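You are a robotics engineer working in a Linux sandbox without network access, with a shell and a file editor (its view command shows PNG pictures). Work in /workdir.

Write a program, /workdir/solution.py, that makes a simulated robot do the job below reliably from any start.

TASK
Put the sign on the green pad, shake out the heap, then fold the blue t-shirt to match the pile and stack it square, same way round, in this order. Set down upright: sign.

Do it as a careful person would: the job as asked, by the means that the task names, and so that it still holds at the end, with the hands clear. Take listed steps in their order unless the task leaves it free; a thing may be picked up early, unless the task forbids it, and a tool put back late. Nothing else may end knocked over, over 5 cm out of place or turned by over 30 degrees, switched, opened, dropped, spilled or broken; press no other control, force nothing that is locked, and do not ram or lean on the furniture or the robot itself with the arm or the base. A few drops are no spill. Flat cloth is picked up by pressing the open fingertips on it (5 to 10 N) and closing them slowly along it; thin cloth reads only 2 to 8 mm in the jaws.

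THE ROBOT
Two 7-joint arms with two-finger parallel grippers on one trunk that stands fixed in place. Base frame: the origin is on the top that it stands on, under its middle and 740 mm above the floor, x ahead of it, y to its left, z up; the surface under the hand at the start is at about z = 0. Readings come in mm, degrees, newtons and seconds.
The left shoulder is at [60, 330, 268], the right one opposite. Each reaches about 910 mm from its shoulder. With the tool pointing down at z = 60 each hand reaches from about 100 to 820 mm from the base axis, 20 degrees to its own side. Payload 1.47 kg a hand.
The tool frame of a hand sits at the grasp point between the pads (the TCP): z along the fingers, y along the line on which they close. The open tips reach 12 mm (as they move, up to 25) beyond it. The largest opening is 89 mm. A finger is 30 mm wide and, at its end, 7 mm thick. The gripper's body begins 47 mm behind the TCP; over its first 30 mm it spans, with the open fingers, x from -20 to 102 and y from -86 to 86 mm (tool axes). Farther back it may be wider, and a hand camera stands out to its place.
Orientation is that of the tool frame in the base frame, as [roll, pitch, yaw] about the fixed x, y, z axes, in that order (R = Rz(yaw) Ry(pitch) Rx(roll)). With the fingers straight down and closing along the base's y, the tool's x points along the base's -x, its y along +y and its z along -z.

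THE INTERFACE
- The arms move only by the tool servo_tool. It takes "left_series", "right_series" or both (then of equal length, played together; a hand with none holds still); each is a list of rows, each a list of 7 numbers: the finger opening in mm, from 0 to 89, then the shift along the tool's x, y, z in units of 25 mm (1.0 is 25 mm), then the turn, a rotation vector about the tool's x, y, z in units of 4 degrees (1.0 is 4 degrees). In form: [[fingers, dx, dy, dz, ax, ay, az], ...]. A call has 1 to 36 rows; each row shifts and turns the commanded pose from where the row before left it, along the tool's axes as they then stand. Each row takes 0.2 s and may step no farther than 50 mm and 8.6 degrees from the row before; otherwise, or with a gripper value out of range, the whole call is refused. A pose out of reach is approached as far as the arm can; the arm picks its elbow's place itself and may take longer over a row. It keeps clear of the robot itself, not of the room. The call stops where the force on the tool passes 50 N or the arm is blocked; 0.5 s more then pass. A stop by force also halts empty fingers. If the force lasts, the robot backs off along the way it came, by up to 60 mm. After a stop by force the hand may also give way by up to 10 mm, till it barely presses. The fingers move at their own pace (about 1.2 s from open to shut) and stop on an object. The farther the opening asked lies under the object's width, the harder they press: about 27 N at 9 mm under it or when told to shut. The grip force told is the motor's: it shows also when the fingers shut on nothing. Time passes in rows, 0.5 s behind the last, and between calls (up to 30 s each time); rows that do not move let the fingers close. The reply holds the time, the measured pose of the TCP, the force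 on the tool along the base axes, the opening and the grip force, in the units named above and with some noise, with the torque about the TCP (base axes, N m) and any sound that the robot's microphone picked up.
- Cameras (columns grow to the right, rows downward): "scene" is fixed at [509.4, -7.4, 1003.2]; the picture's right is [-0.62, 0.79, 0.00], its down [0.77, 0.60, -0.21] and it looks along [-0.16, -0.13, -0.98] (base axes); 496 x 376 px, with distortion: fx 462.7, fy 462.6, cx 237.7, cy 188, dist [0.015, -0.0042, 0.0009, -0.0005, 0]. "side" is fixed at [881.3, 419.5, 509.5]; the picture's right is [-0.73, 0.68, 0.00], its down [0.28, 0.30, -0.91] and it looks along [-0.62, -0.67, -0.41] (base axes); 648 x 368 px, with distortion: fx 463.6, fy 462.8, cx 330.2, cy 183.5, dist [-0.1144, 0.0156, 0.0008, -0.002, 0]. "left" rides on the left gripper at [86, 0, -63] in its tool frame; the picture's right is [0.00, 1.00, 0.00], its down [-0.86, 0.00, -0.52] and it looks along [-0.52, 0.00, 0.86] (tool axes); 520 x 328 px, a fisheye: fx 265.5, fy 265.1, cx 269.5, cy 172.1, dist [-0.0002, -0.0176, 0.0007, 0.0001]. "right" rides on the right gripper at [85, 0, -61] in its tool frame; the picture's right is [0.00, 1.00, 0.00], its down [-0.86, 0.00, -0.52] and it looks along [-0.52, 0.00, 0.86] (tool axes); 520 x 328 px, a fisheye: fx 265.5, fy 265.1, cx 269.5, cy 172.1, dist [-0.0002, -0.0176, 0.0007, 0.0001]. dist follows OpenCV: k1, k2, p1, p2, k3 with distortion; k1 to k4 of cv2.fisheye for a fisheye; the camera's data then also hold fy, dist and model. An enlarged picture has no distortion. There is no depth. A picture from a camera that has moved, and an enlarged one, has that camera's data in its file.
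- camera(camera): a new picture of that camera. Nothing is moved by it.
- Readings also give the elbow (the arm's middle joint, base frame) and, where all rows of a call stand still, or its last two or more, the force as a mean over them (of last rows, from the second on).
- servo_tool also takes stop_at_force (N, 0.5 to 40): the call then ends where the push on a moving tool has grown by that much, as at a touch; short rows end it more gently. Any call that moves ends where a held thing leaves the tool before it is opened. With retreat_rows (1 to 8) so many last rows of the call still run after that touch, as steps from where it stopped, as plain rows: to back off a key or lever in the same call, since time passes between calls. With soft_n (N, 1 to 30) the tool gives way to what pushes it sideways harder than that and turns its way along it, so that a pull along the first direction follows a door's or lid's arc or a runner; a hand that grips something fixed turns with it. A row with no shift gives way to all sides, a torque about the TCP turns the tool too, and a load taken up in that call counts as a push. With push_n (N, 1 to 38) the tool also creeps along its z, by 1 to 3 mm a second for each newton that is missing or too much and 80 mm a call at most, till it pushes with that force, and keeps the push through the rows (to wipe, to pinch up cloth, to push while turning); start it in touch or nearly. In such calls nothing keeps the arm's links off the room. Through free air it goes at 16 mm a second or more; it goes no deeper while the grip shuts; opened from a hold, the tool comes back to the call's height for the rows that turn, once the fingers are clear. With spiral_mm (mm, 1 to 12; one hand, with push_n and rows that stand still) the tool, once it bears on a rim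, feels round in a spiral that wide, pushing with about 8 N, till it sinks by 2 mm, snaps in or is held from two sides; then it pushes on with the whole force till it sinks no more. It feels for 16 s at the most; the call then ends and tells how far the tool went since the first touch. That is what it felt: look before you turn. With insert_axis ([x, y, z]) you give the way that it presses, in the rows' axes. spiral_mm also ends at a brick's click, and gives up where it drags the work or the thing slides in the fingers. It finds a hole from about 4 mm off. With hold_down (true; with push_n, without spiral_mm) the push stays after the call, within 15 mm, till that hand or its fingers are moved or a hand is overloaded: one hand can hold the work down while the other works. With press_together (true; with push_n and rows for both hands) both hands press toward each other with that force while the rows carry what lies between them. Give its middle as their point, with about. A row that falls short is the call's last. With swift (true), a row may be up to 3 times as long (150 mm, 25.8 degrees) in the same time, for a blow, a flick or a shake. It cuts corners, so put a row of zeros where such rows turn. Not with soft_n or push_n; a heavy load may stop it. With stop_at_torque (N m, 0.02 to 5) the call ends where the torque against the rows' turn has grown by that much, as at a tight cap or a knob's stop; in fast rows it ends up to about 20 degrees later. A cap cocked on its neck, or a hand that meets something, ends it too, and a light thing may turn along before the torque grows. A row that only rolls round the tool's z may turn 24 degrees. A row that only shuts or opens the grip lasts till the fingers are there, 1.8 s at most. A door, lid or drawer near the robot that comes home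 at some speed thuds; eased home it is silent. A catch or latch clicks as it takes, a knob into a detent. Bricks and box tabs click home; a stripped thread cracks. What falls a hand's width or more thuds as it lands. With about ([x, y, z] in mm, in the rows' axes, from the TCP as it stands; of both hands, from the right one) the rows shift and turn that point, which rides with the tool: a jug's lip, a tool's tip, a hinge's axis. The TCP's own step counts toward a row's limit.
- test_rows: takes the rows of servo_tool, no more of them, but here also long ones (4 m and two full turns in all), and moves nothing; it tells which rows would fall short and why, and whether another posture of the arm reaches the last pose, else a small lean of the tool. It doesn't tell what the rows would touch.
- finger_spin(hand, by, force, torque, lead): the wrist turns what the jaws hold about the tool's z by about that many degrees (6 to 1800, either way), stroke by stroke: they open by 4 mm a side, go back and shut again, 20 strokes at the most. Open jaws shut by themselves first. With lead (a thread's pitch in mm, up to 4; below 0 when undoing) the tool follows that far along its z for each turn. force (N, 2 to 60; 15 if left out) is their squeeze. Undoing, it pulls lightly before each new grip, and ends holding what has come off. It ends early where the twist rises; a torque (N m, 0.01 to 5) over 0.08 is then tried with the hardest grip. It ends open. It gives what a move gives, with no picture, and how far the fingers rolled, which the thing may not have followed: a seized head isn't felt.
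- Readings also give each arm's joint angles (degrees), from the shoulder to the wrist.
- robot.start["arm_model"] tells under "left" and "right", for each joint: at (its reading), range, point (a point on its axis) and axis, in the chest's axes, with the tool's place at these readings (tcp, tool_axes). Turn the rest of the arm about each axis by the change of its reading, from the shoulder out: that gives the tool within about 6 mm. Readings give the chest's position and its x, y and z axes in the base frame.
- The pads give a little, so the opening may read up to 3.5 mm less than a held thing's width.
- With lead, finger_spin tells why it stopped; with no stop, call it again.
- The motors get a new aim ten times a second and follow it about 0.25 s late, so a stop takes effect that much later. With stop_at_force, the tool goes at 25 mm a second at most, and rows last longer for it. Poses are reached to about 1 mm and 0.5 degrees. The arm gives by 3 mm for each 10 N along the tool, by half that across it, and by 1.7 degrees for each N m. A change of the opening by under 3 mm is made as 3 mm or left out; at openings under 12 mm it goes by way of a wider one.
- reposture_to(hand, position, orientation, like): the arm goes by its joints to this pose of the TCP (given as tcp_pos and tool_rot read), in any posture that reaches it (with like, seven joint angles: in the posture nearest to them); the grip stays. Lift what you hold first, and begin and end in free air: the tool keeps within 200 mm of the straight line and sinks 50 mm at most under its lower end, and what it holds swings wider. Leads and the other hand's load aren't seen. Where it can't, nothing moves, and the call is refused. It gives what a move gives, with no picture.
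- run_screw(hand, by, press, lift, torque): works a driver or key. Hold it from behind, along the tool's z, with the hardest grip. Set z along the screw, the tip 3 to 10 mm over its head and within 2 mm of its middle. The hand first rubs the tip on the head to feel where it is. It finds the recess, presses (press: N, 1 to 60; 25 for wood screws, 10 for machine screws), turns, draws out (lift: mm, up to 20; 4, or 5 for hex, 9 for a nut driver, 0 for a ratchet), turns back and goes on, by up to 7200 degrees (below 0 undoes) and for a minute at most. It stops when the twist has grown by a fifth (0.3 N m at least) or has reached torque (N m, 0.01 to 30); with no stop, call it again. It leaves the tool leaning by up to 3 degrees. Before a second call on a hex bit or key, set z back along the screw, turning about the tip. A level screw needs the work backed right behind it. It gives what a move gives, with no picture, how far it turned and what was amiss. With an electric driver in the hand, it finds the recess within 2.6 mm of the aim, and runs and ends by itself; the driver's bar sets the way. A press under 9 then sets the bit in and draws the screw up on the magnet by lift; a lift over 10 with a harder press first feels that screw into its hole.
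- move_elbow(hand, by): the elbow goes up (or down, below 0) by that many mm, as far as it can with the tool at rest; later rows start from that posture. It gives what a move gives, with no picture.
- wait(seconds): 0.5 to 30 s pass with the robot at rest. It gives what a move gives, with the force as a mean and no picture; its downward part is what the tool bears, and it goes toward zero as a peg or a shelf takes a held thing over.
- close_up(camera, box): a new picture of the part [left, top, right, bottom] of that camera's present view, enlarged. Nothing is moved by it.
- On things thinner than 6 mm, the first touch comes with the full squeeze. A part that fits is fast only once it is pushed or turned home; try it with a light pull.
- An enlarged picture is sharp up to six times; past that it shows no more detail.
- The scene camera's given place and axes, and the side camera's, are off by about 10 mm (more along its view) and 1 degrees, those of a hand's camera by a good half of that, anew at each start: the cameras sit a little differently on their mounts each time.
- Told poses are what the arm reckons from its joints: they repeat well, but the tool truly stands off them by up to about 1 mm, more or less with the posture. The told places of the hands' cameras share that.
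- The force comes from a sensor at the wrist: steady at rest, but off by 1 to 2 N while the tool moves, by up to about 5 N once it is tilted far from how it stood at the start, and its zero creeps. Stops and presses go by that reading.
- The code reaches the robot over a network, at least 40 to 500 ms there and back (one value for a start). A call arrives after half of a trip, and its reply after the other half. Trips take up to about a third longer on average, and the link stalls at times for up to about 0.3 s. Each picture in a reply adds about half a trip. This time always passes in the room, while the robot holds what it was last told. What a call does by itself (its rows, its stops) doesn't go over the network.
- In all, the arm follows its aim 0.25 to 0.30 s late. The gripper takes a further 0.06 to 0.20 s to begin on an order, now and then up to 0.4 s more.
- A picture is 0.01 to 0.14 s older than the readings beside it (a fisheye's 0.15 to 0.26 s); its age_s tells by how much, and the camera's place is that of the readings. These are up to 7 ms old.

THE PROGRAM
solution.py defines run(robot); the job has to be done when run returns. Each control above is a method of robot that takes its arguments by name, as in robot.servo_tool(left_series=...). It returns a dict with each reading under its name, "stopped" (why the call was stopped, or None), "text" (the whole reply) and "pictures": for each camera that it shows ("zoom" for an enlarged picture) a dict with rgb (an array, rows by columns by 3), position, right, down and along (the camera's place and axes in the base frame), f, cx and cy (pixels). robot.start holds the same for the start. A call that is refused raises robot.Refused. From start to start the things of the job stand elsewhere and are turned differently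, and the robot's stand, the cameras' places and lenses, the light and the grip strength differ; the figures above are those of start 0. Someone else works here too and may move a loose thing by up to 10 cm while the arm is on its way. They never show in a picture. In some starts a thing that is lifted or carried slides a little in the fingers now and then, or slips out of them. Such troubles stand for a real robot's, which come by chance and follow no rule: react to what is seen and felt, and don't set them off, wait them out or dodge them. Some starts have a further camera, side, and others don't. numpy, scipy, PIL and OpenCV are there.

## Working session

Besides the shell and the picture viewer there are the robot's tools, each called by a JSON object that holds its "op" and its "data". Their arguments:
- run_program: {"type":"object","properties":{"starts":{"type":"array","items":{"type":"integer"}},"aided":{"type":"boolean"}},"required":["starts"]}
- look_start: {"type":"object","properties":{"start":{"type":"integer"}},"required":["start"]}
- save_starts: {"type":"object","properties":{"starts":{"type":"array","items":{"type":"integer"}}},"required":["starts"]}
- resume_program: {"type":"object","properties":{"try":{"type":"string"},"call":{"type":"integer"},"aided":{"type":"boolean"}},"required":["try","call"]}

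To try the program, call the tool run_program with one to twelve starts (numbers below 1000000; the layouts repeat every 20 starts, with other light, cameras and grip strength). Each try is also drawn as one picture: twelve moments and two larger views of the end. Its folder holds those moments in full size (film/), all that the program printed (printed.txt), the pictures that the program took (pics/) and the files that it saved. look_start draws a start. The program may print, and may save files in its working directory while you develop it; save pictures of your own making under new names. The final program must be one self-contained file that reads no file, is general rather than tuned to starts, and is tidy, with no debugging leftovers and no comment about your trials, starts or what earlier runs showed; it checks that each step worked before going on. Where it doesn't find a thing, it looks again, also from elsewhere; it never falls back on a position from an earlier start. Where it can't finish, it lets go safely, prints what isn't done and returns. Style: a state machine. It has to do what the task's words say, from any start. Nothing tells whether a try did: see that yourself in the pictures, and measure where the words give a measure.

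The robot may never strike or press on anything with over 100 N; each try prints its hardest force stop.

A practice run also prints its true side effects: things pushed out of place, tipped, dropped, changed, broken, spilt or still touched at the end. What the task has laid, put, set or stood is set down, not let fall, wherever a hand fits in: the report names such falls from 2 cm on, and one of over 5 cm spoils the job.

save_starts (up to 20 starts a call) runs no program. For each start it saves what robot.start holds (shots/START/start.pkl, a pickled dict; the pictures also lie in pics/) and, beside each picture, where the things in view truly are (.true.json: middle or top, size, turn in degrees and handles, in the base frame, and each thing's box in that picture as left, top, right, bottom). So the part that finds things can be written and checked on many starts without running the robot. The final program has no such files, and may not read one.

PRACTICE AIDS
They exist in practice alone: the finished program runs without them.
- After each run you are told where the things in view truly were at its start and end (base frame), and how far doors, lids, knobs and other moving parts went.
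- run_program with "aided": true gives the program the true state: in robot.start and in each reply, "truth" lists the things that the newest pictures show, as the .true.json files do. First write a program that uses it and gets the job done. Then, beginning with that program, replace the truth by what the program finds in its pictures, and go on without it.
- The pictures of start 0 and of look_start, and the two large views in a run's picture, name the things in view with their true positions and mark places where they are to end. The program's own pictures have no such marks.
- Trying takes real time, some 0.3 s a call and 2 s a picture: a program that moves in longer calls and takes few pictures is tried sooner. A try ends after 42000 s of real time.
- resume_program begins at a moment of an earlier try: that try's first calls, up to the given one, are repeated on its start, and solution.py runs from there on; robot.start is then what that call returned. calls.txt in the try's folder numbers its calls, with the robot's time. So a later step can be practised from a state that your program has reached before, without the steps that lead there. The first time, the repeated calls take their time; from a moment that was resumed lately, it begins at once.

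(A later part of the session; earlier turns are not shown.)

```bash
cd /workdir; for s in 1 2 5 10 12 15; do echo "=== $s"; grep "^==\|^packet\|^stack\|^near\|^span\|^hem\|SLIP\|^corners\|^pad" runs/024_start$s/log.txt | cut -c1-150 | tr '\n' ';' | sed 's/== //g'; echo; tail -2 runs/024_start$s/log.txt | cut -c1-200; done; python3 t3.py 024 1 2 5 10 12 15; cat t3.py t4.py t10.py
```

```text
=== 1
survey 1;pad [ 588. -349.] [126.  48.] -90.0 pile [ 380. -425.] [364. 290.] 0.0;pad [ 587. -347.] [126.  46.] -90.0 pile [ 379. -425.] [362. 286.] 0.0;fetch_sign 1;place_sign 1;check_sign 1;study 1;take_tip 1;draw_out 1;take_end 1;spread 1;span 753;take_shoulder 1;lay_flat 1;span 609;study 2;turn_over 1;fold_side 1;near [[-130.0, -126.0, -125.0, -125.0, -124.0, -122.0, -123.0, -123.0, -126.0, -128.0, -133.0, -135.0, -138.0]];pull_strip 1;packet [341. 100.] [676. 262.] 89.4 10 spot None;corners [[-329.0, -105.0], [-330.0, 110.0]];fold_collar 1;packet [347.  -3.] [504. 264.] 90.9 7 spot None;corners [[211.0, 117.0], [205.0, -114.0]];hem 27 [ 118. -138.] [356. -13.];stack 1;packet [353.  87.] [370. 268.] -90.8 32 spot [-232.    0.];check_stack 1;stack [10.  2.] [361. 272.] 0.7 5 spot [-217.   -2.] [11.  9.];check_sign 2;finish 1;
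== finish 1
 #125 finish real 7211 t=292.5  | l [330, 202, 401, -20, 0, 0] F[0.1, 0.6, 0.2] w25.6 | r [378, -413, 430, -15, 0, 0] F[0.0, -0.1, -0.2] w88.8
=== 2
survey 1;pad [ 582. -345.] [126.  48.] -90.0 pile [ 375. -424.] [362. 288.] 0.0;pad [ 587. -347.] [126.  46.] -90.0 pile [ 380. -424.] [364. 288.] 0.0;fetch_sign 1;place_sign 1;check_sign 1;study 1;take_tip 1;draw_out 1;take_end 1;spread 1;span 758;take_shoulder 1;lay_flat 1;span 573;study 2;turn_over 1;fold_side 1;near [[-138.0, -133.0, -130.0, -127.0, -128.0, -125.0, -124.0, -123.0, -122.0, -124.0, -125.0, -130.0, -135.0]];pull_strip 1;packet [349.  94.] [668. 271.] 89.8 11 spot None;corners [[-331.0, -115.0], [-324.0, 124.0]];fold_collar 1;packet [352.  -1.] [508. 271.] 91.4 8 spot None;corners [[216.0, 116.0], [205.0, -115.0]];hem 31 [ 138. -138.] [353.  -9.];stack 1;packet [348.  77.] [370. 279.] -87.1 5 spot [-232.  -12.];check_stack 1;stack [ 7. 21.] [355. 303.] 0.0 18 spot None [12. 29.];
   #118 truth [[277, -464, 55], [290, -361, 54], [386, -352, 54], [391, -520, 66]] neck [233, -376, 47] top 88.0 open 0.28
      {'name': 'blue tour t-shirt', 'centre': [407.0, -389.0, 58.0], 'corners': [[230.0, -503.0, 64.0], [554.0, -540.0, 77.0], [561.0, -271.0, 55.0], [245.0, -256.0, 13.0]], 'top_z': 88.0, 'lies_open'
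=== 5
survey 1;pad [ 590. -352.] [125.  46.] -88.6 pile [ 384. -430.] [360. 284.] 0.0;pad [ 587. -348.] [124.  46.] -90.0 pile [ 380. -426.] [364. 288.] 0.0;fetch_sign 1;place_sign 1;check_sign 1;study 1;take_tip 1;draw_out 1;take_end 1;spread 1;span 755;take_shoulder 1;lay_flat 1;span 615;study 2;turn_over 1;fold_side 1;near [[-145.0, -139.0, -137.0, -134.0, -133.0, -134.0, -135.0, -134.0, -133.0, -134.0, -136.0, -138.0, -135.0]];pull_strip 1;packet [343.  91.] [674. 259.] 88.3 10 spot None;corners [[-331.0, -100.0], [-325.0, 103.0]];fold_collar 1;packet [334. -18.] [474. 261.] 89.7 8 spot None;corners [[190.0, 118.0], [195.0, -113.0]];hem 35 [ 144. -108.] [316.  -5.];stack 1;packet [306.  32.] [361. 263.] -88.7 7 spot [-218.    6.];check_stack 1;stack [ 7. -0.] [358. 273.] 0.2 4 spot [-207.    5.] [10.  8.];
   #120 truth [[292, -460, 65], [310, -417, 60], [340, -337, 55], [403, -527, 64]] neck [273, -441, 47] top 102.0 open 0.26
      {'name': 'blue tour t-shirt', 'centre': [402.0, -424.0, 61.0], 'corners': [[256.0, -307.0, 72.0], [242.0, -568.0, 59.0], [564.0, -554.0, 63.0], [552.0, -292.0, 59.0]], 'top_z': 102.0, 'lies_open
=== 10
survey 1;pad [ 609. -342.] [124.  46.] -90.0 pile [ 400. -413.] [360. 286.] 0.0;pad [ 600. -341.] [126.  48.] -90.0 pile [ 393. -415.] [362. 286.] 0.0;fetch_sign 1;place_sign 1;check_sign 1;study 1;take_tip 1;draw_out 1;take_end 1;spread 1;span 777;take_shoulder 1;lay_flat 1;span 616;study 2;turn_over 1;fold_side 1;near [[-128.0, -124.0, -121.0, -121.0, -118.0, -118.0, -118.0, -117.0, -117.0, -118.0, -120.0, -122.0, -125.0]];pull_strip 1;packet [338. 108.] [675. 265.] 89.4 9 spot None;corners [[-330.0, -94.0], [-326.0, 105.0]];fold_collar 1;packet [347.   2.] [498. 267.] 90.8 7 spot None;corners [[206.0, 112.0], [199.0, -108.0]];hem 38 [ 113.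 -146.] [362.  -2.];stack 1;packet [357. 100.] [364. 272.] -88.2 8 spot [-228.    1.];check_stack 1;stack [ 4. 16.] [350. 291.] -0.6 9 spot None [ 9. 18.];
   #119 truth [[286, -430, 52], [297, -356, 64], [375, -355, 56], [360, -485, 54]] neck [275, -378, 47] top 94.0 open 0.27
      {'name': 'blue tour t-shirt', 'centre': [412.0, -392.0, 60.0], 'corners': [[257.0, -526.0, 46.0], [549.0, -547.0, 54.0], [572.0, -274.0, 59.0], [246.0, -261.0, 36.0]], 'top_z': 94.0, 'lies_open'
=== 12
survey 1;pad [ 589. -325.] [123.  44.] -88.7 pile [ 385. -408.] [356. 282.] 0.5;pad [ 600. -335.] [127.  47.] -87.1 pile [ 396. -416.] [365. 290.] 3.6;fetch_sign 1;place_sign 1;check_sign 1;study 1;take_tip 1;draw_out 1;take_end 1;spread 1;span 772;take_shoulder 1;lay_flat 1;span 594;study 2;turn_over 1;fold_side 1;near [[-134.0, -130.0, -129.0, -127.0, -128.0, -126.0, -127.0, -127.0, -127.0, -128.0, -128.0, -131.0, -135.0]];pull_strip 1;packet [345. 112.] [677. 264.] 89.8 10 spot None;corners [[-332.0, -105.0], [-325.0, 111.0]];fold_collar 1;packet [334. -19.] [455. 266.] 89.8 10 spot None;corners [[187.0, 117.0], [180.0, -114.0]];hem 28 [ 121. -141.] [344. -12.];stack 1;packet [343.  84.] [368. 268.] -91.1 19 spot [-230.    1.];check_stack 1;stack [7. 2.] [360. 273.] 0.3 9 spot [-219.   -6.] [10. 10.];check_sign 2;finish 1;
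== finish 1
 #125 finish real 7466 t=283.2  | l [329, 202, 401, -20, 0, 0] F[0.0, -0.4, -0.1] w26.5 | r [395, -407, 430, -13, 1, 0] F[0.3, -0.4, -0.2] w88.4
=== 15
survey 1;pad [ 595. -342.] [124.  46.] -90.0 pile [ 388. -411.] [356. 282.] 0.0;pad [ 589. -343.] [126.  46.] -90.0 pile [ 380. -412.] [364. 288.] 0.0;fetch_sign 1;place_sign 1;check_sign 1;pad [ 588. -343.] [126.  44.] -90.0 pile [ 380. -412.] [364. 288.] 0.0;study 1;take_tip 1;draw_out 1;take_end 1;spread 1;span 791;take_shoulder 1;lay_flat 1;span 612;study 2;turn_over 1;fold_side 1;near [[-134.0, -130.0, -128.0, -128.0, -130.0, -133.0, -133.0, -133.0, -135.0, -137.0, -140.0, -142.0, -144.0]];pull_strip 1;packet [346. 110.] [676. 268.] 88.3 11 spot None;corners [[-328.0, -95.0], [-330.0, 104.0]];fold_collar 1;packet [367.  -3.] [481. 269.] 87.1 6 spot None;corners [[194.0, 120.0], [196.0, -117.0]];hem 37 [ 130. -124.] [362.  -2.];stack 1;packet [350.  72.] [362. 273.] -87.2 25 spot [-237.    7.];pad [ 588. -343.] [126.  44.] -90.0 pile [ 381. -412.] [362. 288.] 0.0;check_stack 1;stack [5. 7.] [353. 282.] 0.5 7 spot [-226.   -2.] [ 9. 10.];check_sign 2;finish 1;
== finish 1
 #124 finish real 7708 t=287.4  | l [330, 203, 401, -20, 0, 0] F[0.2, -0.3, -0.1] w25.7 | r [380, -403, 429, -13, 1, 0] F[-0.3, -0.3, -0.1] w88.8
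import sys,re
from tools import *
run=sys.argv[1]; starts=sys.argv[2:]
ims=[];lab=[]
for s in starts:
    fs=sorted(glob.glob(f'runs/{run}_start{s}/states/*_check_stack.pkl'))
    if not fs: continue
    k=int(os.path.basename(fs[0])[:3])
    i=[int(os.path.basename(f)[:3]) for f in sorted(glob.glob(f'runs/{run}_start{s}/raw/*_right.pkl'))]; i=[x for x in i if x>k][0]
    c,=cams(f'{run}_start{s}',i)
    ims.append(ortho(c,55,(120,660),(-640,-200),0.9,False)); lab.append(f'{s}:{i}')
cv2.imwrite('v/a.jpg',mont(ims,3,489,lab))
import sys
from tools import *
run=sys.argv[1]; which=sys.argv[2]; starts=sys.argv[3:]
ims=[];lab=[]
def stretch(im):
    g=im.astype(np.float32); return np.clip((g-8)*1.5,0,255).astype(np.uint8)
W={'fold':('fold_collar',[((350,150,210),200),((350,150,170),180),((350,120,120),150),((350,60,40),120),((350,40,20),120)]),
   'stack':('stack',[None,((350,50,230),150),((545,-420,210),105),((400,-420,70),85),((380,-420,60),85),((380,-420,60),85)])}[which]
for s in starts:
    k=int(os.path.basename(sorted(glob.glob(f'runs/{run}_start{s}/states/???_{W[0]}.pkl'))[-1])[:3])
    fs=[f for f in sorted(glob.glob(f'runs/{run}_start{s}/raw/*_side.pkl')) if int(os.path.basename(f)[:3])>k]
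    for j,w in enumerate(W[1]):
        if not w: continue
        if j>=len(fs): ims.append(np.zeros((80,100,3),np.uint8)); lab.append(''); continue
        c=Camera(pickle.load(open(fs[j],'rb'))); ctr,half=w
        u,v=c.project(np.array(ctr,float)); M=np.float32([[1,0,half-u],[0,1,half*.9-v]])
        ims.append(stretch(cv2.warpAffine(np.ascontiguousarray(c.rgb[...,::-1]),M,(2*half,int(1.8*half))))); lab.append(f'{s}:{os.path.basename(fs[j])[:3]}')
cv2.imwrite('v/a.jpg',mont(ims,5,380,lab))
import sys
from tools import *
run=sys.argv[1]; ims=[];lab=[]
for s in sys.argv[2:]:
    R=f'{run}_start{s}'
    idx=[int(os.path.basename(f)[:3]) for f in sorted(glob.glob(f'runs/{R}/raw/*_right.pkl'))]
    k=int(os.path.basename(sorted(glob.glob(f'runs/{R}/states/???_stack.pkl'))[-1])[:3]); i=[x for x in idx if x>k][1]
    k=int(os.path.basename(sorted(glob.glob(f'runs/{R}/states/???_check_stack.pkl'))[-1])[:3]); j=[x for x in idx if x>k][0]
    rec=pickle.load(open(f'runs/{R}/rec.pkl','rb'))
    T=[t for t in rec[i][2]['truth'] if t['name'].startswith('folded')]
    print(s,T, fixes(R)['job']['pile'], fixes(R)['job']['pile_top'], fixes(R)['job']['spot'])
    for n,z in ((i,40),(j,45),(j,62)):
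        c,=cams(R,n); sc=.8
        im=ortho(c,z,(160,660),(-620,-220),sc,False); im=np.clip((im.astype(float)-10)*1.5,0,255).astype(np.uint8)
        t=T[0]; b=Box(t['centre'][:2],t['size'][:2],t['yaw'])
        P=b.place(vec([1,1],[-1,1],[-1,-1],[1,-1])*b.size/2)
        cv2.polylines(im,[np.rint(np.c_[(-220-P[:,1])/sc,(660-P[:,0])/sc]).astype(np.int32)],True,(0,255,255),1)
        ims.append(im); lab.append(f'{s}:{n} z{z}')
cv2.imwrite('v/a.jpg',mont(ims,3,500,lab))
```

View /workdir/v/a.jpg

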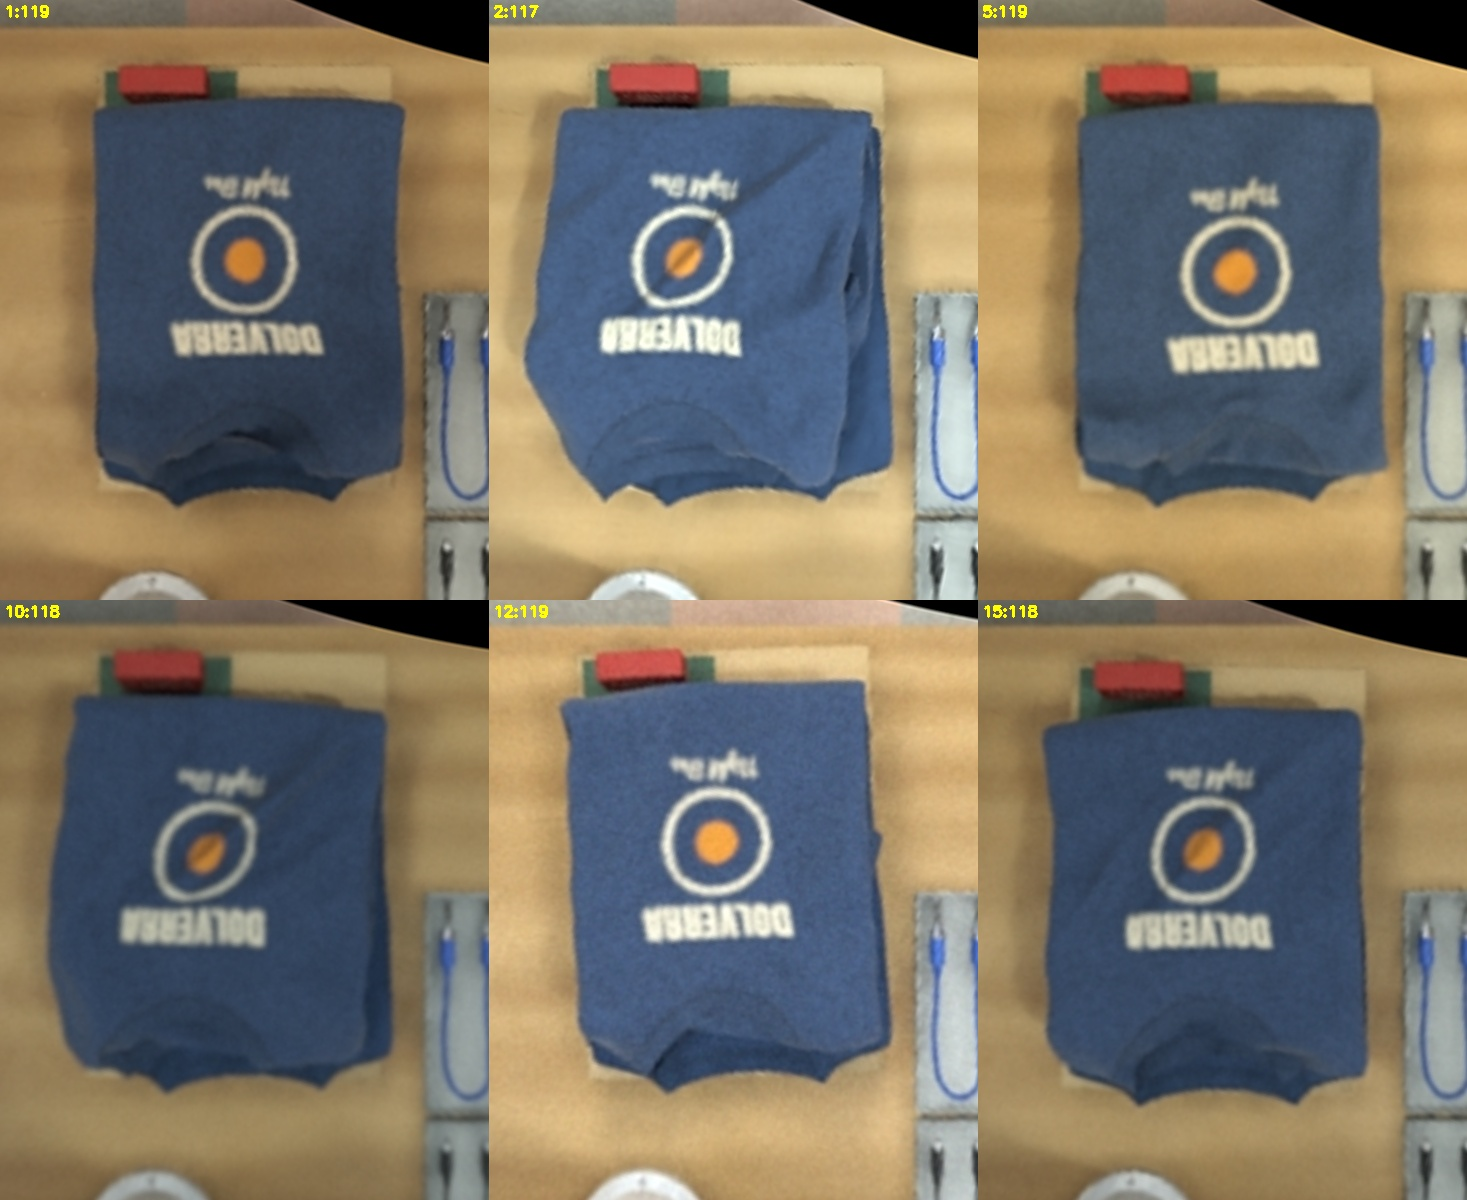

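```bash
cd /workdir && python3 t4.py 024 stack 1 2 5 10 12 15; for s in 1 2 5 10 12 15; do grep -A1 "truth" runs/024_start$s/log.txt | tail -4 | cut -c1-400 | grep -v "^ #"; done
```

```text
sign [(array([ 590., -345.]), array([78., 28.]), -90.0)]
--
   #124 truth [[291, -446, 52], [296, -406, 58], [373, -329, 58], [385, -537, 60]] neck [245, -427, 47] top 94.0 open 0.26
== finish 1
      {'name': 'blue tour t-shirt', 'centre': [407.0, -389.0, 58.0], 'corners': [[230.0, -503.0, 64.0], [554.0, -540.0, 77.0], [561.0, -271.0, 55.0], [245.0, -256.0, 13.0]], 'top_z': 88.0, 'lies_open': 0.28}
--
   #118 truth [[277, -464, 55], [290, -361, 54], [386, -352, 54], [391, -520, 66]] neck [233, -376, 47] top 88.0 open 0.28
      {'name': 'blue tour t-shirt', 'centre': [407.0, -389.0, 58.0], 'corners': [[230.0, -503.0, 64.0], [554.0, -540.0, 77.0], [561.0, -271.0, 55.0], [245.0, -256.0, 13.0]], 'top_z': 88.0, 'lies_open': 0.28}
      {'name': 'blue tour t-shirt', 'centre': [402.0, -424.0, 61.0], 'corners': [[256.0, -307.0, 72.0], [242.0, -568.0, 59.0], [564.0, -554.0, 63.0], [552.0, -292.0, 59.0]], 'top_z': 102.0, 'lies_open': 0.26}
--
   #120 truth [[292, -460, 65], [310, -417, 60], [340, -337, 55], [403, -527, 64]] neck [273, -441, 47] top 102.0 open 0.26
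      {'name': 'blue tour t-shirt', 'centre': [402.0, -424.0, 61.0], 'corners': [[256.0, -307.0, 72.0], [242.0, -568.0, 59.0], [564.0, -554.0, 63.0], [552.0, -292.0, 59.0]], 'top_z': 102.0, 'lies_open': 0.26}
      {'name': 'blue tour t-shirt', 'centre': [412.0, -392.0, 60.0], 'corners': [[257.0, -526.0, 46.0], [549.0, -547.0, 54.0], [572.0, -274.0, 59.0], [246.0, -261.0, 36.0]], 'top_z': 94.0, 'lies_open': 0.27}
--
   #119 truth [[286, -430, 52], [297, -356, 64], [375, -355, 56], [360, -485, 54]] neck [275, -378, 47] top 94.0 open 0.27
      {'name': 'blue tour t-shirt', 'centre': [412.0, -392.0, 60.0], 'corners': [[257.0, -526.0, 46.0], [549.0, -547.0, 54.0], [572.0, -274.0, 59.0], [246.0, -261.0, 36.0]], 'top_z': 94.0, 'lies_open': 0.27}
sign [(array([ 606., -334.]), array([76., 28.]), -90.0)]
--
   #124 truth [[296, -452, 52], [323, -399, 61], [367, -316, 69], [426, -522, 46]] neck [293, -413, 47] top 93.0 open 0.25
== finish 1
sign [(array([ 596., -343.]), array([78., 28.]), -90.0)]
--
   #123 truth [[265, -435, 48], [275, -368, 57], [335, -310, 60], [385, -531, 60]] neck [249, -410, 47] top 90.0 open 0.26
== finish 1
```

View /workdir/v/a.jpg

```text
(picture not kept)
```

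```bash
cd /workdir && for s in 1 2 5 10 12 15; do echo "=== $s"; sed -n '/== stack 1/,/== check_stack/p' runs/024_start$s/log.txt | grep -v "look_from\|cloth area\|unwind" | sed 's/real [0-9]* //; s/ open .*//' | cut -c1-190 | tail -16; done
```

```text
=== 1
   #101 truth [[370, -2, 13], [328, -7, 10], [222, 70, 5], [469, 89, 11]] neck [352, -78, 3] top 48.0
packet [353.  87.] [370. 268.] -90.8 32 spot [-232.    0.]
   #103 truth [[370, -2, 13], [328, -7, 10], [222, 70, 5], [469, 89, 11]] neck [352, -78, 3] top 48.0
   #105 truth [[370, -2, 13], [328, -7, 10], [222, 70, 5], [469, 89, 11]] neck [352, -78, 3] top 48.0
 #106 pinch t=250.2  | l [247, 39, 11, 89, 11, 0] F[0.2, 0.3, 0.1] w77.6 | r [456, 36, 12, 89, -12, 0] F[0.0, 0.5, -0.6] w77.6
 #107 pinch t=256.2  | l [256, 35, 8, 90, 12, -1] F[11.0, 0.5, 13.0] w11.6 | r [448, 38, 8, 89, -13, 0] F[-11.3, -0.9, 11.8] w15.3
 #108 carry t=259.1  | l [257, 129, 336, 89, 15, 0] F[6.7, 0.3, -0.3] w9.9 | r [444, 126, 334, 89, -7, 9] F[-5.4, -0.2, -0.8] w12.5
   #109 truth [[382, 86, 316], [325, 93, 322], [250, 155, 328], [457, 164, 347]] neck [344, 34, 282] top 382.0
 #110 carry t=264.8  | l [530, -332, 293, 0, 2, -50] F[0.5, -6.1, -0.4] w9.7 | r [535, -519, 307, 0, 1, 45] F[1.8, 4.9, -1.7] w11.6
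   #111 truth [[492, -457, 271], [498, -406, 266], [554, -329, 280], [571, -534, 305]] neck [448, -430, 242] top 338.0
 #112 carry t=268.5  | l [360, -328, 101, 0, -20, -55] F[0.5, -7.9, -1.7] w9.7 | r [360, -519, 98, 0, -19, 55] F[3.0, 6.5, -1.6] w11.6
   #113 truth [[309, -452, 89], [315, -401, 85], [390, -326, 78], [404, -531, 83]] neck [271, -422, 71] top 132.0
 #114 carry t=270.6  | l [335, -328, 68, 0, -8, -55] F[1.1, -7.5, 0.1] w9.7 | r [335, -518, 63, 1, -7, 55] F[2.6, 6.0, -0.7] w11.6
   #115 truth [[292, -448, 59], [298, -404, 59], [372, -327, 57], [384, -534, 61]] neck [248, -425, 47] top 96.0
 #116 stack t=276.0  | l [335, -267, 149, 0, -8, -55] F[0.6, 0.3, -0.5] w25.6 | r [334, -580, 147, 0, -7, 55] F[2.2, -1.9, -1.3] w25.6
== check_stack 1
=== 2
   #99 truth [[410, -17, 8], [327, -12, 8], [304, 79, 9], [462, 101, 11]] neck [355, -82, 3] top 40.0
packet [348.  77.] [370. 279.] -87.1 5 spot [-232.  -12.]
   #101 truth [[410, -17, 8], [327, -12, 8], [304, 79, 9], [462, 101, 11]] neck [355, -82, 3] top 40.0
   #103 truth [[410, -17, 8], [327, -12, 8], [304, 79, 9], [462, 101, 11]] neck [355, -82, 3] top 40.0
 #104 pinch t=234.4  | l [240, 14, 12, 93, 11, 1] F[0.1, 0.5, 1.0] w78.4 | r [460, 23, 7, 93, -11, -1] F[0.0, -0.3, 0.6] w78.0
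 #105 pinch t=240.8  | l [249, 12, 9, 94, 12, 0] F[14.5, 0.8, 10.8] w15.1 | r [451, 27, 6, 94, -13, -1] F[-14.8, -2.2, 12.5] w8.8
 #106 carry t=243.3  right hand out of reach, approached as far as the arm can: row 9 (row 9: joint 1 at its end (1 is at the shoulder); short by 9.0 mm and 0.0 degrees) | l [248, 94, 309, 9
   #107 truth [[416, 56, 277], [313, 68, 291], [289, 151, 276], [459, 145, 280]] neck [343, 9, 261] top 350.0
 #108 carry t=248.4  | l [531, -327, 311, 0, 3, -50] F[2.8, -7.6, -1.6] w13.3 | r [538, -522, 313, 0, 1, 45] F[-0.2, 7.0, 0.0] w7.1
   #109 truth [[491, -493, 285], [505, -394, 275], [581, -373, 278], [577, -537, 275]] neck [454, -426, 262] top 340.0
 #110 carry t=251.6  | l [341, -323, 118, 0, -14, -55] F[3.0, -7.6, -2.3] w13.3 | r [338, -519, 114, 0, -14, 56] F[0.7, 8.1, 0.3] w7.1
   #111 truth [[287, -488, 100], [302, -389, 92], [384, -371, 71], [407, -531, 87]] neck [254, -420, 88] top 146.0
 #112 carry t=253.5  | l [330, -323, 68, 0, -8, -55] F[2.8, -7.7, -1.1] w13.3 | r [329, -519, 64, 0, -7, 56] F[0.5, 6.9, 2.0] w7.1
   #113 truth [[280, -489, 54], [298, -390, 59], [389, -375, 53], [400, -532, 62]] neck [244, -420, 47] top 95.0
 #114 stack t=258.5  | l [332, -261, 151, 0, -8, -55] F[2.7, 0.3, -1.4] w26.0 | r [328, -582, 150, 0, -7, 55] F[0.4, -0.4, 0.3] w26.0
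== check_stack 1
=== 5
   #101 truth [[336, -60, 19], [297, -47, 16], [222, -16, 9], [414, 53, 9]] neck [313, -115, 31] top 47.0
packet [306.  32.] [361. 263.] -88.7 7 spot [-218.    6.]
   #103 truth [[336, -60, 19], [297, -47, 16], [222, -16, 9], [414, 53, 9]] neck [313, -115, 31] top 47.0
   #105 truth [[336, -60, 19], [297, -47, 16], [222, -16, 9], [414, 53, 9]] neck [313, -115, 31] top 47.0
 #106 pinch t=258.1  | l [202, -16, 13, 91, 15, 0] F[-0.2, 0.3, 0.4] w69.7 | r [412, -11, 14, 91, -15, 0] F[-0.1, -0.4, -0.2] w69.7
 #107 pinch t=263.9  | l [211, -19, 9, 92, 16, 0] F[7.1, 1.1, 15.0] w12.4 | r [405, -9, 7, 92, -16, 0] F[-7.4, -1.8, 11.7] w11.2
 #108 carry t=266.6  | l [209, 75, 324, 91, 14, 0] F[2.8, 0.4, -0.6] w10.8 | r [401, 79, 321, 91, -14, -1] F[-3.9, -0.4, -1.1] w10.1
   #109 truth [[343, 32, 313], [287, 49, 313], [209, 78, 317], [406, 133, 314]] neck [320, -23, 255] top 363.0
 #110 carry t=272.0  | l [530, -332, 282, 0, 1, -48] F[0.0, -3.6, -0.4] w10.1 | r [535, -524, 292, 0, 0, 45] F[-0.5, 3.4, -0.7] w9.5
   #111 truth [[483, -465, 266], [501, -415, 256], [532, -339, 275], [577, -534, 267]] neck [447, -451, 209] top 321.0
 #112 carry t=275.5  | l [366, -329, 99, 0, -20, -55] F[0.6, -3.6, -0.5] w10.1 | r [364, -523, 97, -1, -20, 55] F[0.5, 2.9, 0.6] w9.5
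   #113 truth [[310, -460, 97], [325, -411, 85], [365, -338, 92], [421, -525, 73]] neck [293, -444, 53] top 129.0
 #114 carry t=277.7  | l [341, -329, 66, 0, -8, -55] F[1.0, -2.9, 0.6] w10.1 | r [339, -523, 62, 0, -8, 55] F[1.0, 2.7, 1.2] w9.5
   #115 truth [[291, -462, 64], [310, -415, 62], [341, -338, 59], [402, -526, 62]] neck [273, -442, 47] top 105.0
 #116 stack t=282.1  | l [339, -269, 148, 0, -8, -55] F[-0.3, -0.4, -0.1] w25.9 | r [337, -582, 146, -1, -8, 56] F[0.2, -0.3, 0.2] w25.6
== check_stack 1
=== 10
   #100 truth [[383, -5, 6], [320, 9, 21], [322, 90, 11], [439, 71, 9]] neck [363, -56, 2] top 42.0
packet [357. 100.] [364. 272.] -88.2 8 spot [-228.    1.]
   #102 truth [[383, -5, 6], [320, 9, 21], [322, 90, 11], [439, 71, 9]] neck [363, -56, 2] top 42.0
   #104 truth [[383, -5, 6], [320, 9, 21], [322, 90, 11], [439, 71, 9]] neck [363, -56, 2] top 42.0
 #105 pinch t=243.8  | l [250, 54, 11, 92, 11, 0] F[0.1, 0.2, 0.2] w77.7 | r [468, 62, 12, 92, -11, 0] F[-0.2, 0.5, -0.1] w77.7
 #106 pinch t=249.1  | l [259, 51, 8, 92, 12, 0] F[11.0, 1.0, 11.4] w16.8 | r [459, 65, 8, 92, -12, 0] F[-12.5, -2.1, 11.7] w8.4
 #107 carry t=251.3  right hand out of reach, approached as far as the arm can: row 7 (row 7: joint 1 at its end (1 is at the shoulder); short by 16.0 mm and 1.0 degrees) | l [258, 122, 251,
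   #108 truth [[381, 60, 198], [308, 74, 234], [304, 148, 233], [438, 127, 223]] neck [338, 29, 186] top 291.0
 #109 carry t=256.6  | l [544, -319, 292, 0, 2, -48] F[0.1, -7.1, -0.6] w14.0 | r [552, -513, 297, 1, 0, 45] F[0.1, 7.8, -0.9] w7.7
   #110 truth [[485, -450, 241], [498, -376, 268], [571, -369, 268], [558, -492, 282]] neck [465, -407, 232] top 329.0
 #111 carry t=259.8  | l [376, -317, 101, 0, -28, -55] F[0.3, -7.9, -0.7] w14.0 | r [386, -513, 101, 0, -27, 55] F[0.1, 8.9, -0.4] w7.7
   #112 truth [[303, -449, 81], [322, -373, 105], [390, -372, 69], [384, -494, 83]] neck [289, -403, 77] top 139.0
 #113 carry t=261.8  | l [350, -318, 67, 0, -8, -55] F[0.2, -8.5, 0.2] w14.0 | r [355, -516, 66, 0, -8, 55] F[0.0, 8.3, -0.1] w7.7
   #114 truth [[286, -443, 52], [299, -378, 69], [376, -374, 55], [361, -495, 53]] neck [273, -407, 47] top 100.0
 #115 stack t=267.1  | l [352, -256, 150, 0, -8, -55] F[-0.3, 0.3, -0.1] w25.5 | r [355, -579, 151, 0, -8, 55] F[0.4, 0.4, -0.3] w26.2
== check_stack 1
=== 12
   #101 truth [[373, -22, 13], [319, -3, 18], [239, 51, 9], [479, 100, 4]] neck [342, -80, 2] top 49.0
packet [343.  84.] [368. 268.] -91.1 19 spot [-230.    1.]
   #103 truth [[373, -22, 13], [319, -3, 18], [239, 51, 9], [479, 100, 4]] neck [342, -80, 2] top 49.0
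   #105 truth [[373, -22, 13], [319, -3, 18], [239, 51, 9], [479, 100, 4]] neck [342, -80, 2] top 49.0
 #106 pinch t=239.4  | l [241, 38, 13, 89, 12, 0] F[-0.2, 0.0, 0.3] w83.6 | r [442, 33, 7, 89, -12, 0] F[0.2, -0.3, 0.2] w83.6
 #107 pinch t=249.7  | l [249, 34, 8, 89, 13, -1] F[10.2, -0.1, 11.3] w16.0 | r [435, 37, 8, 90, -13, 0] F[-12.5, -1.4, 14.4] w13.9
 #108 carry t=252.6  | l [252, 129, 331, 89, 14, 0] F[4.7, -0.3, -0.7] w14.3 | r [434, 123, 328, 89, -8, 8] F[-4.8, 0.1, -1.0] w11.9
   #109 truth [[379, 73, 306], [313, 95, 315], [249, 146, 346], [463, 162, 325]] neck [332, 29, 277] top 379.0
 #110 carry t=258.1  | l [544, -316, 288, 4, 3, -46] F[0.9, -7.2, -0.8] w13.6 | r [560, -498, 302, 4, -2, 45] F[-0.8, 5.6, -1.6] w11.6
   #111 truth [[496, -451, 266], [519, -382, 261], [563, -304, 297], [583, -525, 270]] neck [464, -413, 237] top 335.0
 #112 carry t=261.5  | l [372, -324, 95, 4, -6, -56] F[1.0, -7.9, -1.2] w13.3 | r [385, -507, 93, 3, -12, 55] F[-0.2, 5.7, -0.8] w11.2
   #113 truth [[316, -461, 68], [343, -390, 66], [393, -313, 99], [437, -526, 52]] neck [292, -417, 48] top 125.0
 #114 carry t=263.6  | l [348, -326, 64, 4, -1, -55] F[1.6, -7.5, -0.7] w13.3 | r [361, -508, 63, 4, -8, 55] F[0.3, 5.6, 0.0] w11.2
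   #115 truth [[298, -453, 56], [324, -397, 62], [368, -314, 70], [427, -522, 46]] neck [294, -416, 47] top 97.0
 #116 stack t=268.2  | l [344, -251, 147, 4, -1, -55] F[1.0, -1.1, -0.9] w26.5 | r [364, -583, 148, 4, -8, 54] F[-0.3, -0.4, -0.7] w26.5
== check_stack 1
=== 15
packet [350.  72.] [362. 273.] -87.2 25 spot [-237.    7.]
   #102 truth [[369, -43, 9], [321, -52, 10], [212, 13, 7], [473, 77, 14]] neck [356, -89, 2] top 39.0
   #104 truth [[369, -43, 9], [321, -52, 10], [212, 13, 7], [473, 77, 14]] neck [356, -89, 2] top 39.0
pad [ 588. -343.] [126.  44.] -90.0 pile [ 381. -412.] [362. 288.] 0.0
 #105 pinch t=251.0  | l [243, 10, 8, 93, 11, 1] F[0.3, -0.1, 0.0] w78.0 | r [461, 18, 13, 93, -11, 0] F[-0.6, -0.5, 0.2] w77.5
 #106 pinch t=256.0  | l [250, 8, 9, 93, 12, 1] F[9.8, -0.5, 10.2] w12.7 | r [454, 20, 9, 93, -12, 0] F[-10.9, -1.2, 10.9] w10.8
 #107 carry t=258.7  | l [249, 100, 338, 93, 14, 1] F[6.0, -0.1, -1.1] w11.1 | r [447, 108, 338, 93, -7, 8] F[-6.0, -0.7, -0.7] w9.7
   #108 truth [[381, 46, 301], [314, 45, 308], [246, 105, 333], [465, 148, 335]] neck [354, 14, 292] top 382.0
 #109 carry t=264.0  | l [533, -313, 295, 0, 0, -47] F[0.5, -6.9, -0.9] w10.8 | r [537, -512, 308, 0, 0, 46] F[0.1, 6.6, -0.7] w8.9
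   #110 truth [[472, -445, 259], [477, -375, 253], [540, -315, 289], [574, -533, 290]] neck [450, -422, 258] top 339.0
 #111 carry t=267.4  | l [354, -309, 99, 0, -20, -55] F[0.7, -7.5, -1.2] w10.8 | r [354, -509, 97, 0, -19, 56] F[1.1, 6.7, 0.6] w8.9
   #112 truth [[276, -444, 74], [285, -367, 68], [358, -313, 92], [403, -525, 76]] neck [269, -419, 76] top 131.0
 #113 carry t=269.2  | l [329, -310, 66, 0, -8, -55] F[1.1, -6.8, 0.6] w10.8 | r [329, -509, 63, 0, -7, 56] F[1.2, 6.0, 1.8] w8.9
   #114 truth [[265, -438, 49], [277, -369, 58], [335, -313, 60], [385, -530, 59]] neck [254, -416, 47] top 95.0
 #115 stack t=273.5  | l [330, -255, 148, 0, -7, -55] F[0.3, 0.4, -1.5] w25.7 | r [329, -561, 147, 0, -7, 55] F[0.6, -0.4, 0.9] w25.7
== check_stack 1
```

```bash
cd /workdir && cat t8.py; python3 t8.py 024 1 2 5 10 12 15; python3 - <<'E'
import pickle,numpy as np
for s in (1,2,10,15):
    rec=pickle.load(open(f'/workdir/runs/024_start{s}/rec.pkl','rb'))
    print(s)
    for i,(n,k,r,t) in enumerate(rec):
        if 94<i<116 and n!='camera': print(i,n,np.round(r['left_joint angles']).astype(int).tolist(),np.round(r['right_joint angles']).astype(int).tolist(),np.round(r['right_tcp_pos']).tolist())
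print([ (j['range']) for j in rec[0][2]['arm_model']['right']['joints']] if 'joints' in rec[0][2]['arm_model']['right'] else rec[0][2]['arm_model']['right'])
E
```

```text
import sys
from tools import *
run=sys.argv[1]; starts=sys.argv[2:]
ims=[];lab=[]
def stretch(im):
    g=im.astype(np.float32); return np.clip((g-10)*1.7,0,255).astype(np.uint8)
for s in starts:
  row=[]
  for state,X,Y in (('pull_strip',(170,540),(-270,470)),('fold_collar',(170,540),(-460,290)),('stack',(170,540),(-190,290))):
    fs=sorted(glob.glob(f'runs/{run}_start{s}/states/???_{state}.pkl'))
    if not fs: continue
    k=int(os.path.basename(fs[-1])[:3])
    i=[int(os.path.basename(f)[:3]) for f in sorted(glob.glob(f'runs/{run}_start{s}/raw/*_left.pkl'))]; i=[x for x in i if x>k][0]
    a,b=cams(f'{run}_start{s}',i,i+1); sc=1.05; mid=100
    A=ortho(a,10,X,Y,sc,False); B=ortho(b,10,X,Y,sc,False); n=int((Y[1]-mid)/sc); A[:,n:]=B[:,n:]
    row.append(stretch(A))
  im=np.hstack(row); cv2.putText(im,s,(4,18),0,.7,(0,0,255),2); ims.append(im)
w=max(i.shape[1] for i in ims)
cv2.imwrite('v/a.jpg',np.vstack([np.pad(i,((0,4),(0,w-i.shape[1]),(0,0))) for i in ims]))
1
96 servo_tool [121, 15, -55, 141, 24, 33, 48] [56, 24, -21, 120, 14, 39, 26] [467.0, -32.0, 48.0]
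98 servo_tool [118, 18, -52, 120, 18, 51, 57] [60, 6, -33, 127, 4, 48, 23] [468.0, -122.0, 134.0]
99 servo_tool [100, -46, -31, 91, -40, 117, 39] [71, -33, -13, 100, -12, 89, 11] [304.0, -77.0, 545.0]
102 reposture_to [24, -29, -6, 94, -4, 100, 4] [71, -33, -13, 100, -12, 89, 11] [304.0, -77.0, 545.0]
104 servo_tool [24, -29, -6, 94, -4, 100, 4] [42, -55, -24, 122, -34, 90, 33] [368.0, -411.0, 455.0]
106 servo_tool [-20, -14, 88, 159, 14, 17, 145] [64, 39, -29, 100, 30, 59, -68] [461.0, 36.0, 36.0]
107 servo_tool [-28, -14, 95, 158, 13, 15, 145] [64, 38, -28, 100, 30, 59, -68] [453.0, 38.0, 32.0]
108 servo_tool [13, -55, 24, 136, 13, 83, 119] [65, 28, -32, 63, 25, 93, -51] [447.0, 122.0, 359.0]
110 servo_tool [22, 50, 48, 64, -4, 36, 46] [-8, 40, -58, 66, 62, 126, -49] [534.0, -537.0, 325.0]
112 servo_tool [8, 66, 63, 99, 6, 13, 30] [-4, 52, -58, 96, 43, 119, -78] [367.0, -539.0, 111.0]
114 servo_tool [14, 62, 57, 108, 5, -8, 30] [-3, 50, -60, 108, 48, 110, -89] [338.0, -539.0, 77.0]
2
96 servo_tool [119, 14, -52, 124, 14, 49, 59] [77, 12, -50, 125, 12, 49, 18] [472.0, -107.0, 130.0]
97 servo_tool [99, -46, -31, 91, -39, 116, 38] [87, -36, -20, 101, -20, 91, 18] [306.0, -78.0, 540.0]
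100 reposture_to [24, -29, -5, 94, -4, 100, 4] [87, -36, -20, 101, -20, 91, 18] [306.0, -78.0, 540.0]
102 servo_tool [25, -29, -5, 94, -4, 100, 4] [56, -61, -27, 122, -42, 96, 40] [370.0, -411.0, 451.0]
104 servo_tool [-30, -15, 100, 155, 12, 20, 153] [172, -55, -120, 99, -43, 65, -27] [465.0, 24.0, 32.0]
105 servo_tool [-35, -16, 104, 154, 13, 18, 152] [172, -56, -120, 99, -43, 66, -28] [456.0, 28.0, 30.0]
106 servo_tool [16, -50, 30, 137, 14, 79, 129] [176, -48, -94, 72, -40, 95, -22] [448.0, 96.0, 325.0]
108 servo_tool [21, 48, 47, 64, -3, 37, 46] [99, -67, -83, 67, -24, 107, 3] [537.0, -539.0, 330.0]
110 servo_tool [8, 59, 63, 106, 8, 5, 31] [67, -83, -93, 105, -30, 106, -3] [343.0, -539.0, 127.0]
112 servo_tool [13, 62, 58, 110, 7, -8, 28] [60, -87, -97, 110, -36, 100, -8] [332.0, -540.0, 78.0]
114 servo_tool [-4, 49, 70, 124, 9, -4, 32] [65, -81, -90, 96, -29, 111, -9] [330.0, -602.0, 164.0]
115 servo_tool [-90, 44, 145, 111, -25, 106, 36] [65, -81, -90, 96, -29, 111, -9] [330.0, -602.0, 164.0]
10
95 servo_tool [123, 13, -59, 144, 22, 32, 46] [74, 31, -38, 115, 28, 43, 18] [473.0, -13.0, 48.0]
97 servo_tool [121, 17, -57, 121, 19, 51, 54] [81, 11, -55, 125, 12, 49, 18] [475.0, -112.0, 138.0]
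98 servo_tool [101, -47, -32, 90, -41, 117, 39] [90, -37, -21, 101, -22, 91, 19] [303.0, -77.0, 543.0]
101 reposture_to [24, -29, -5, 94, -4, 100, 4] [90, -37, -21, 101, -22, 91, 19] [303.0, -77.0, 543.0]
103 servo_tool [24, -29, -5, 94, -4, 100, 4] [59, -60, -28, 121, -44, 96, 41] [382.0, -404.0, 453.0]
105 servo_tool [-16, -15, 83, 161, 17, 18, 143] [176, -62, -116, 91, -49, 70, -22] [473.0, 62.0, 37.0]
106 servo_tool [-23, -15, 90, 161, 16, 15, 145] [176, -63, -116, 91, -49, 71, -22] [464.0, 65.0, 32.0]
107 servo_tool [14, -56, 30, 149, 18, 72, 122] [176, -56, -93, 78, -48, 89, -18] [458.0, 115.0, 259.0]
109 servo_tool [21, 51, 47, 62, -5, 39, 46] [101, -71, -81, 66, -28, 107, 4] [552.0, -530.0, 315.0]
111 servo_tool [7, 70, 64, 91, 9, 26, 27] [86, -86, -96, 87, -31, 116, 3] [396.0, -532.0, 113.0]
113 servo_tool [12, 63, 58, 107, 8, -5, 26] [65, -92, -94, 107, -39, 101, -3] [358.0, -536.0, 80.0]
115 servo_tool [-5, 49, 69, 121, 10, 0, 29] [70, -85, -87, 91, -31, 113, -5] [358.0, -600.0, 165.0]
15
96 servo_tool [-10, 8, 69, 149, -15, 30, 69] [43, 26, -6, 114, 4, 40, 38] [480.0, -7.0, 48.0]
98 servo_tool [-5, 10, 72, 130, -12, 48, 73] [42, 8, -13, 123, 2, 49, 31] [475.0, -92.0, 136.0]
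99 servo_tool [0, -28, 8, 94, 5, 100, -5] [53, -32, -4, 101, -4, 87, 3] [302.0, -78.0, 544.0]
103 servo_tool [0, -28, 8, 94, 5, 100, -5] [28, -52, -19, 124, -25, 84, 24] [366.0, -400.0, 454.0]
105 servo_tool [-23, -55, 97, 147, 70, 48, 112] [52, 34, -16, 102, 19, 55, -67] [465.0, 18.0, 37.0]
106 servo_tool [-24, -55, 98, 147, 70, 46, 112] [52, 35, -16, 103, 19, 55, -67] [459.0, 21.0, 33.0]
107 servo_tool [-7, -62, 36, 131, 27, 90, 112] [54, 24, -16, 65, 17, 92, -52] [450.0, 105.0, 362.0]
109 servo_tool [-113, -49, 136, 57, 75, 64, 19] [-11, 37, -50, 66, 58, 124, -46] [536.0, -529.0, 326.0]
111 servo_tool [-102, -42, 149, 97, 101, 59, -13] [-6, 47, -52, 99, 40, 116, -75] [361.0, -530.0, 110.0]
113 servo_tool [-95, -40, 151, 104, 113, 44, -27] [-7, 44, -53, 111, 44, 106, -85] [332.0, -530.0, 77.0]
115 servo_tool [-92, -23, 147, 116, 101, 42, -22] [-13, 41, -56, 99, 39, 118, -82] [331.0, -582.0, 161.0]
{'at': [65.22, -35.39, -51.19, 125.03, -27.28, 80.16, -155.28], 'range': [[-175.0, 175.0], [-116.0, 118.0], [-175.0, 175.0], [-3.0, 181.0], [-175.0, 175.0], [-95.0, 178.0], [-175.0, 175.0]], 'point': [[60.0, -330.0, 0.0], [60.0, -330.0, 0.0], [-11.1, -484.1, 238.9], [37.3, -476.9, 257.9], [369.1, -362.2, 267.4], [369.1, -362.2, 267.4], [438.0, -330.3, 170.4]], 'axis': [[0.0, 0.0, 1.0], [-0.9079, 0.4191, 0.0], [-0.2427, -0.5258, 0.8152], [-0.3028, 0.8394, 0.4513], [0.894, 0.4142, -0.1707], [-0.4205, 0.9073, -0.0003], [0.0003, -0.0002, -1.0]], 'slides': [False, False, False, False, False, False, False], 'tcp': [438.1, -330.3, 20.6], 'tool_axes': [[-1.0, -0.0024, -0.0003], [-0.0024, 1.0, -0.0002], [0.0003, -0.0002, -1.0]]}
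```

View /workdir/v/a.jpg

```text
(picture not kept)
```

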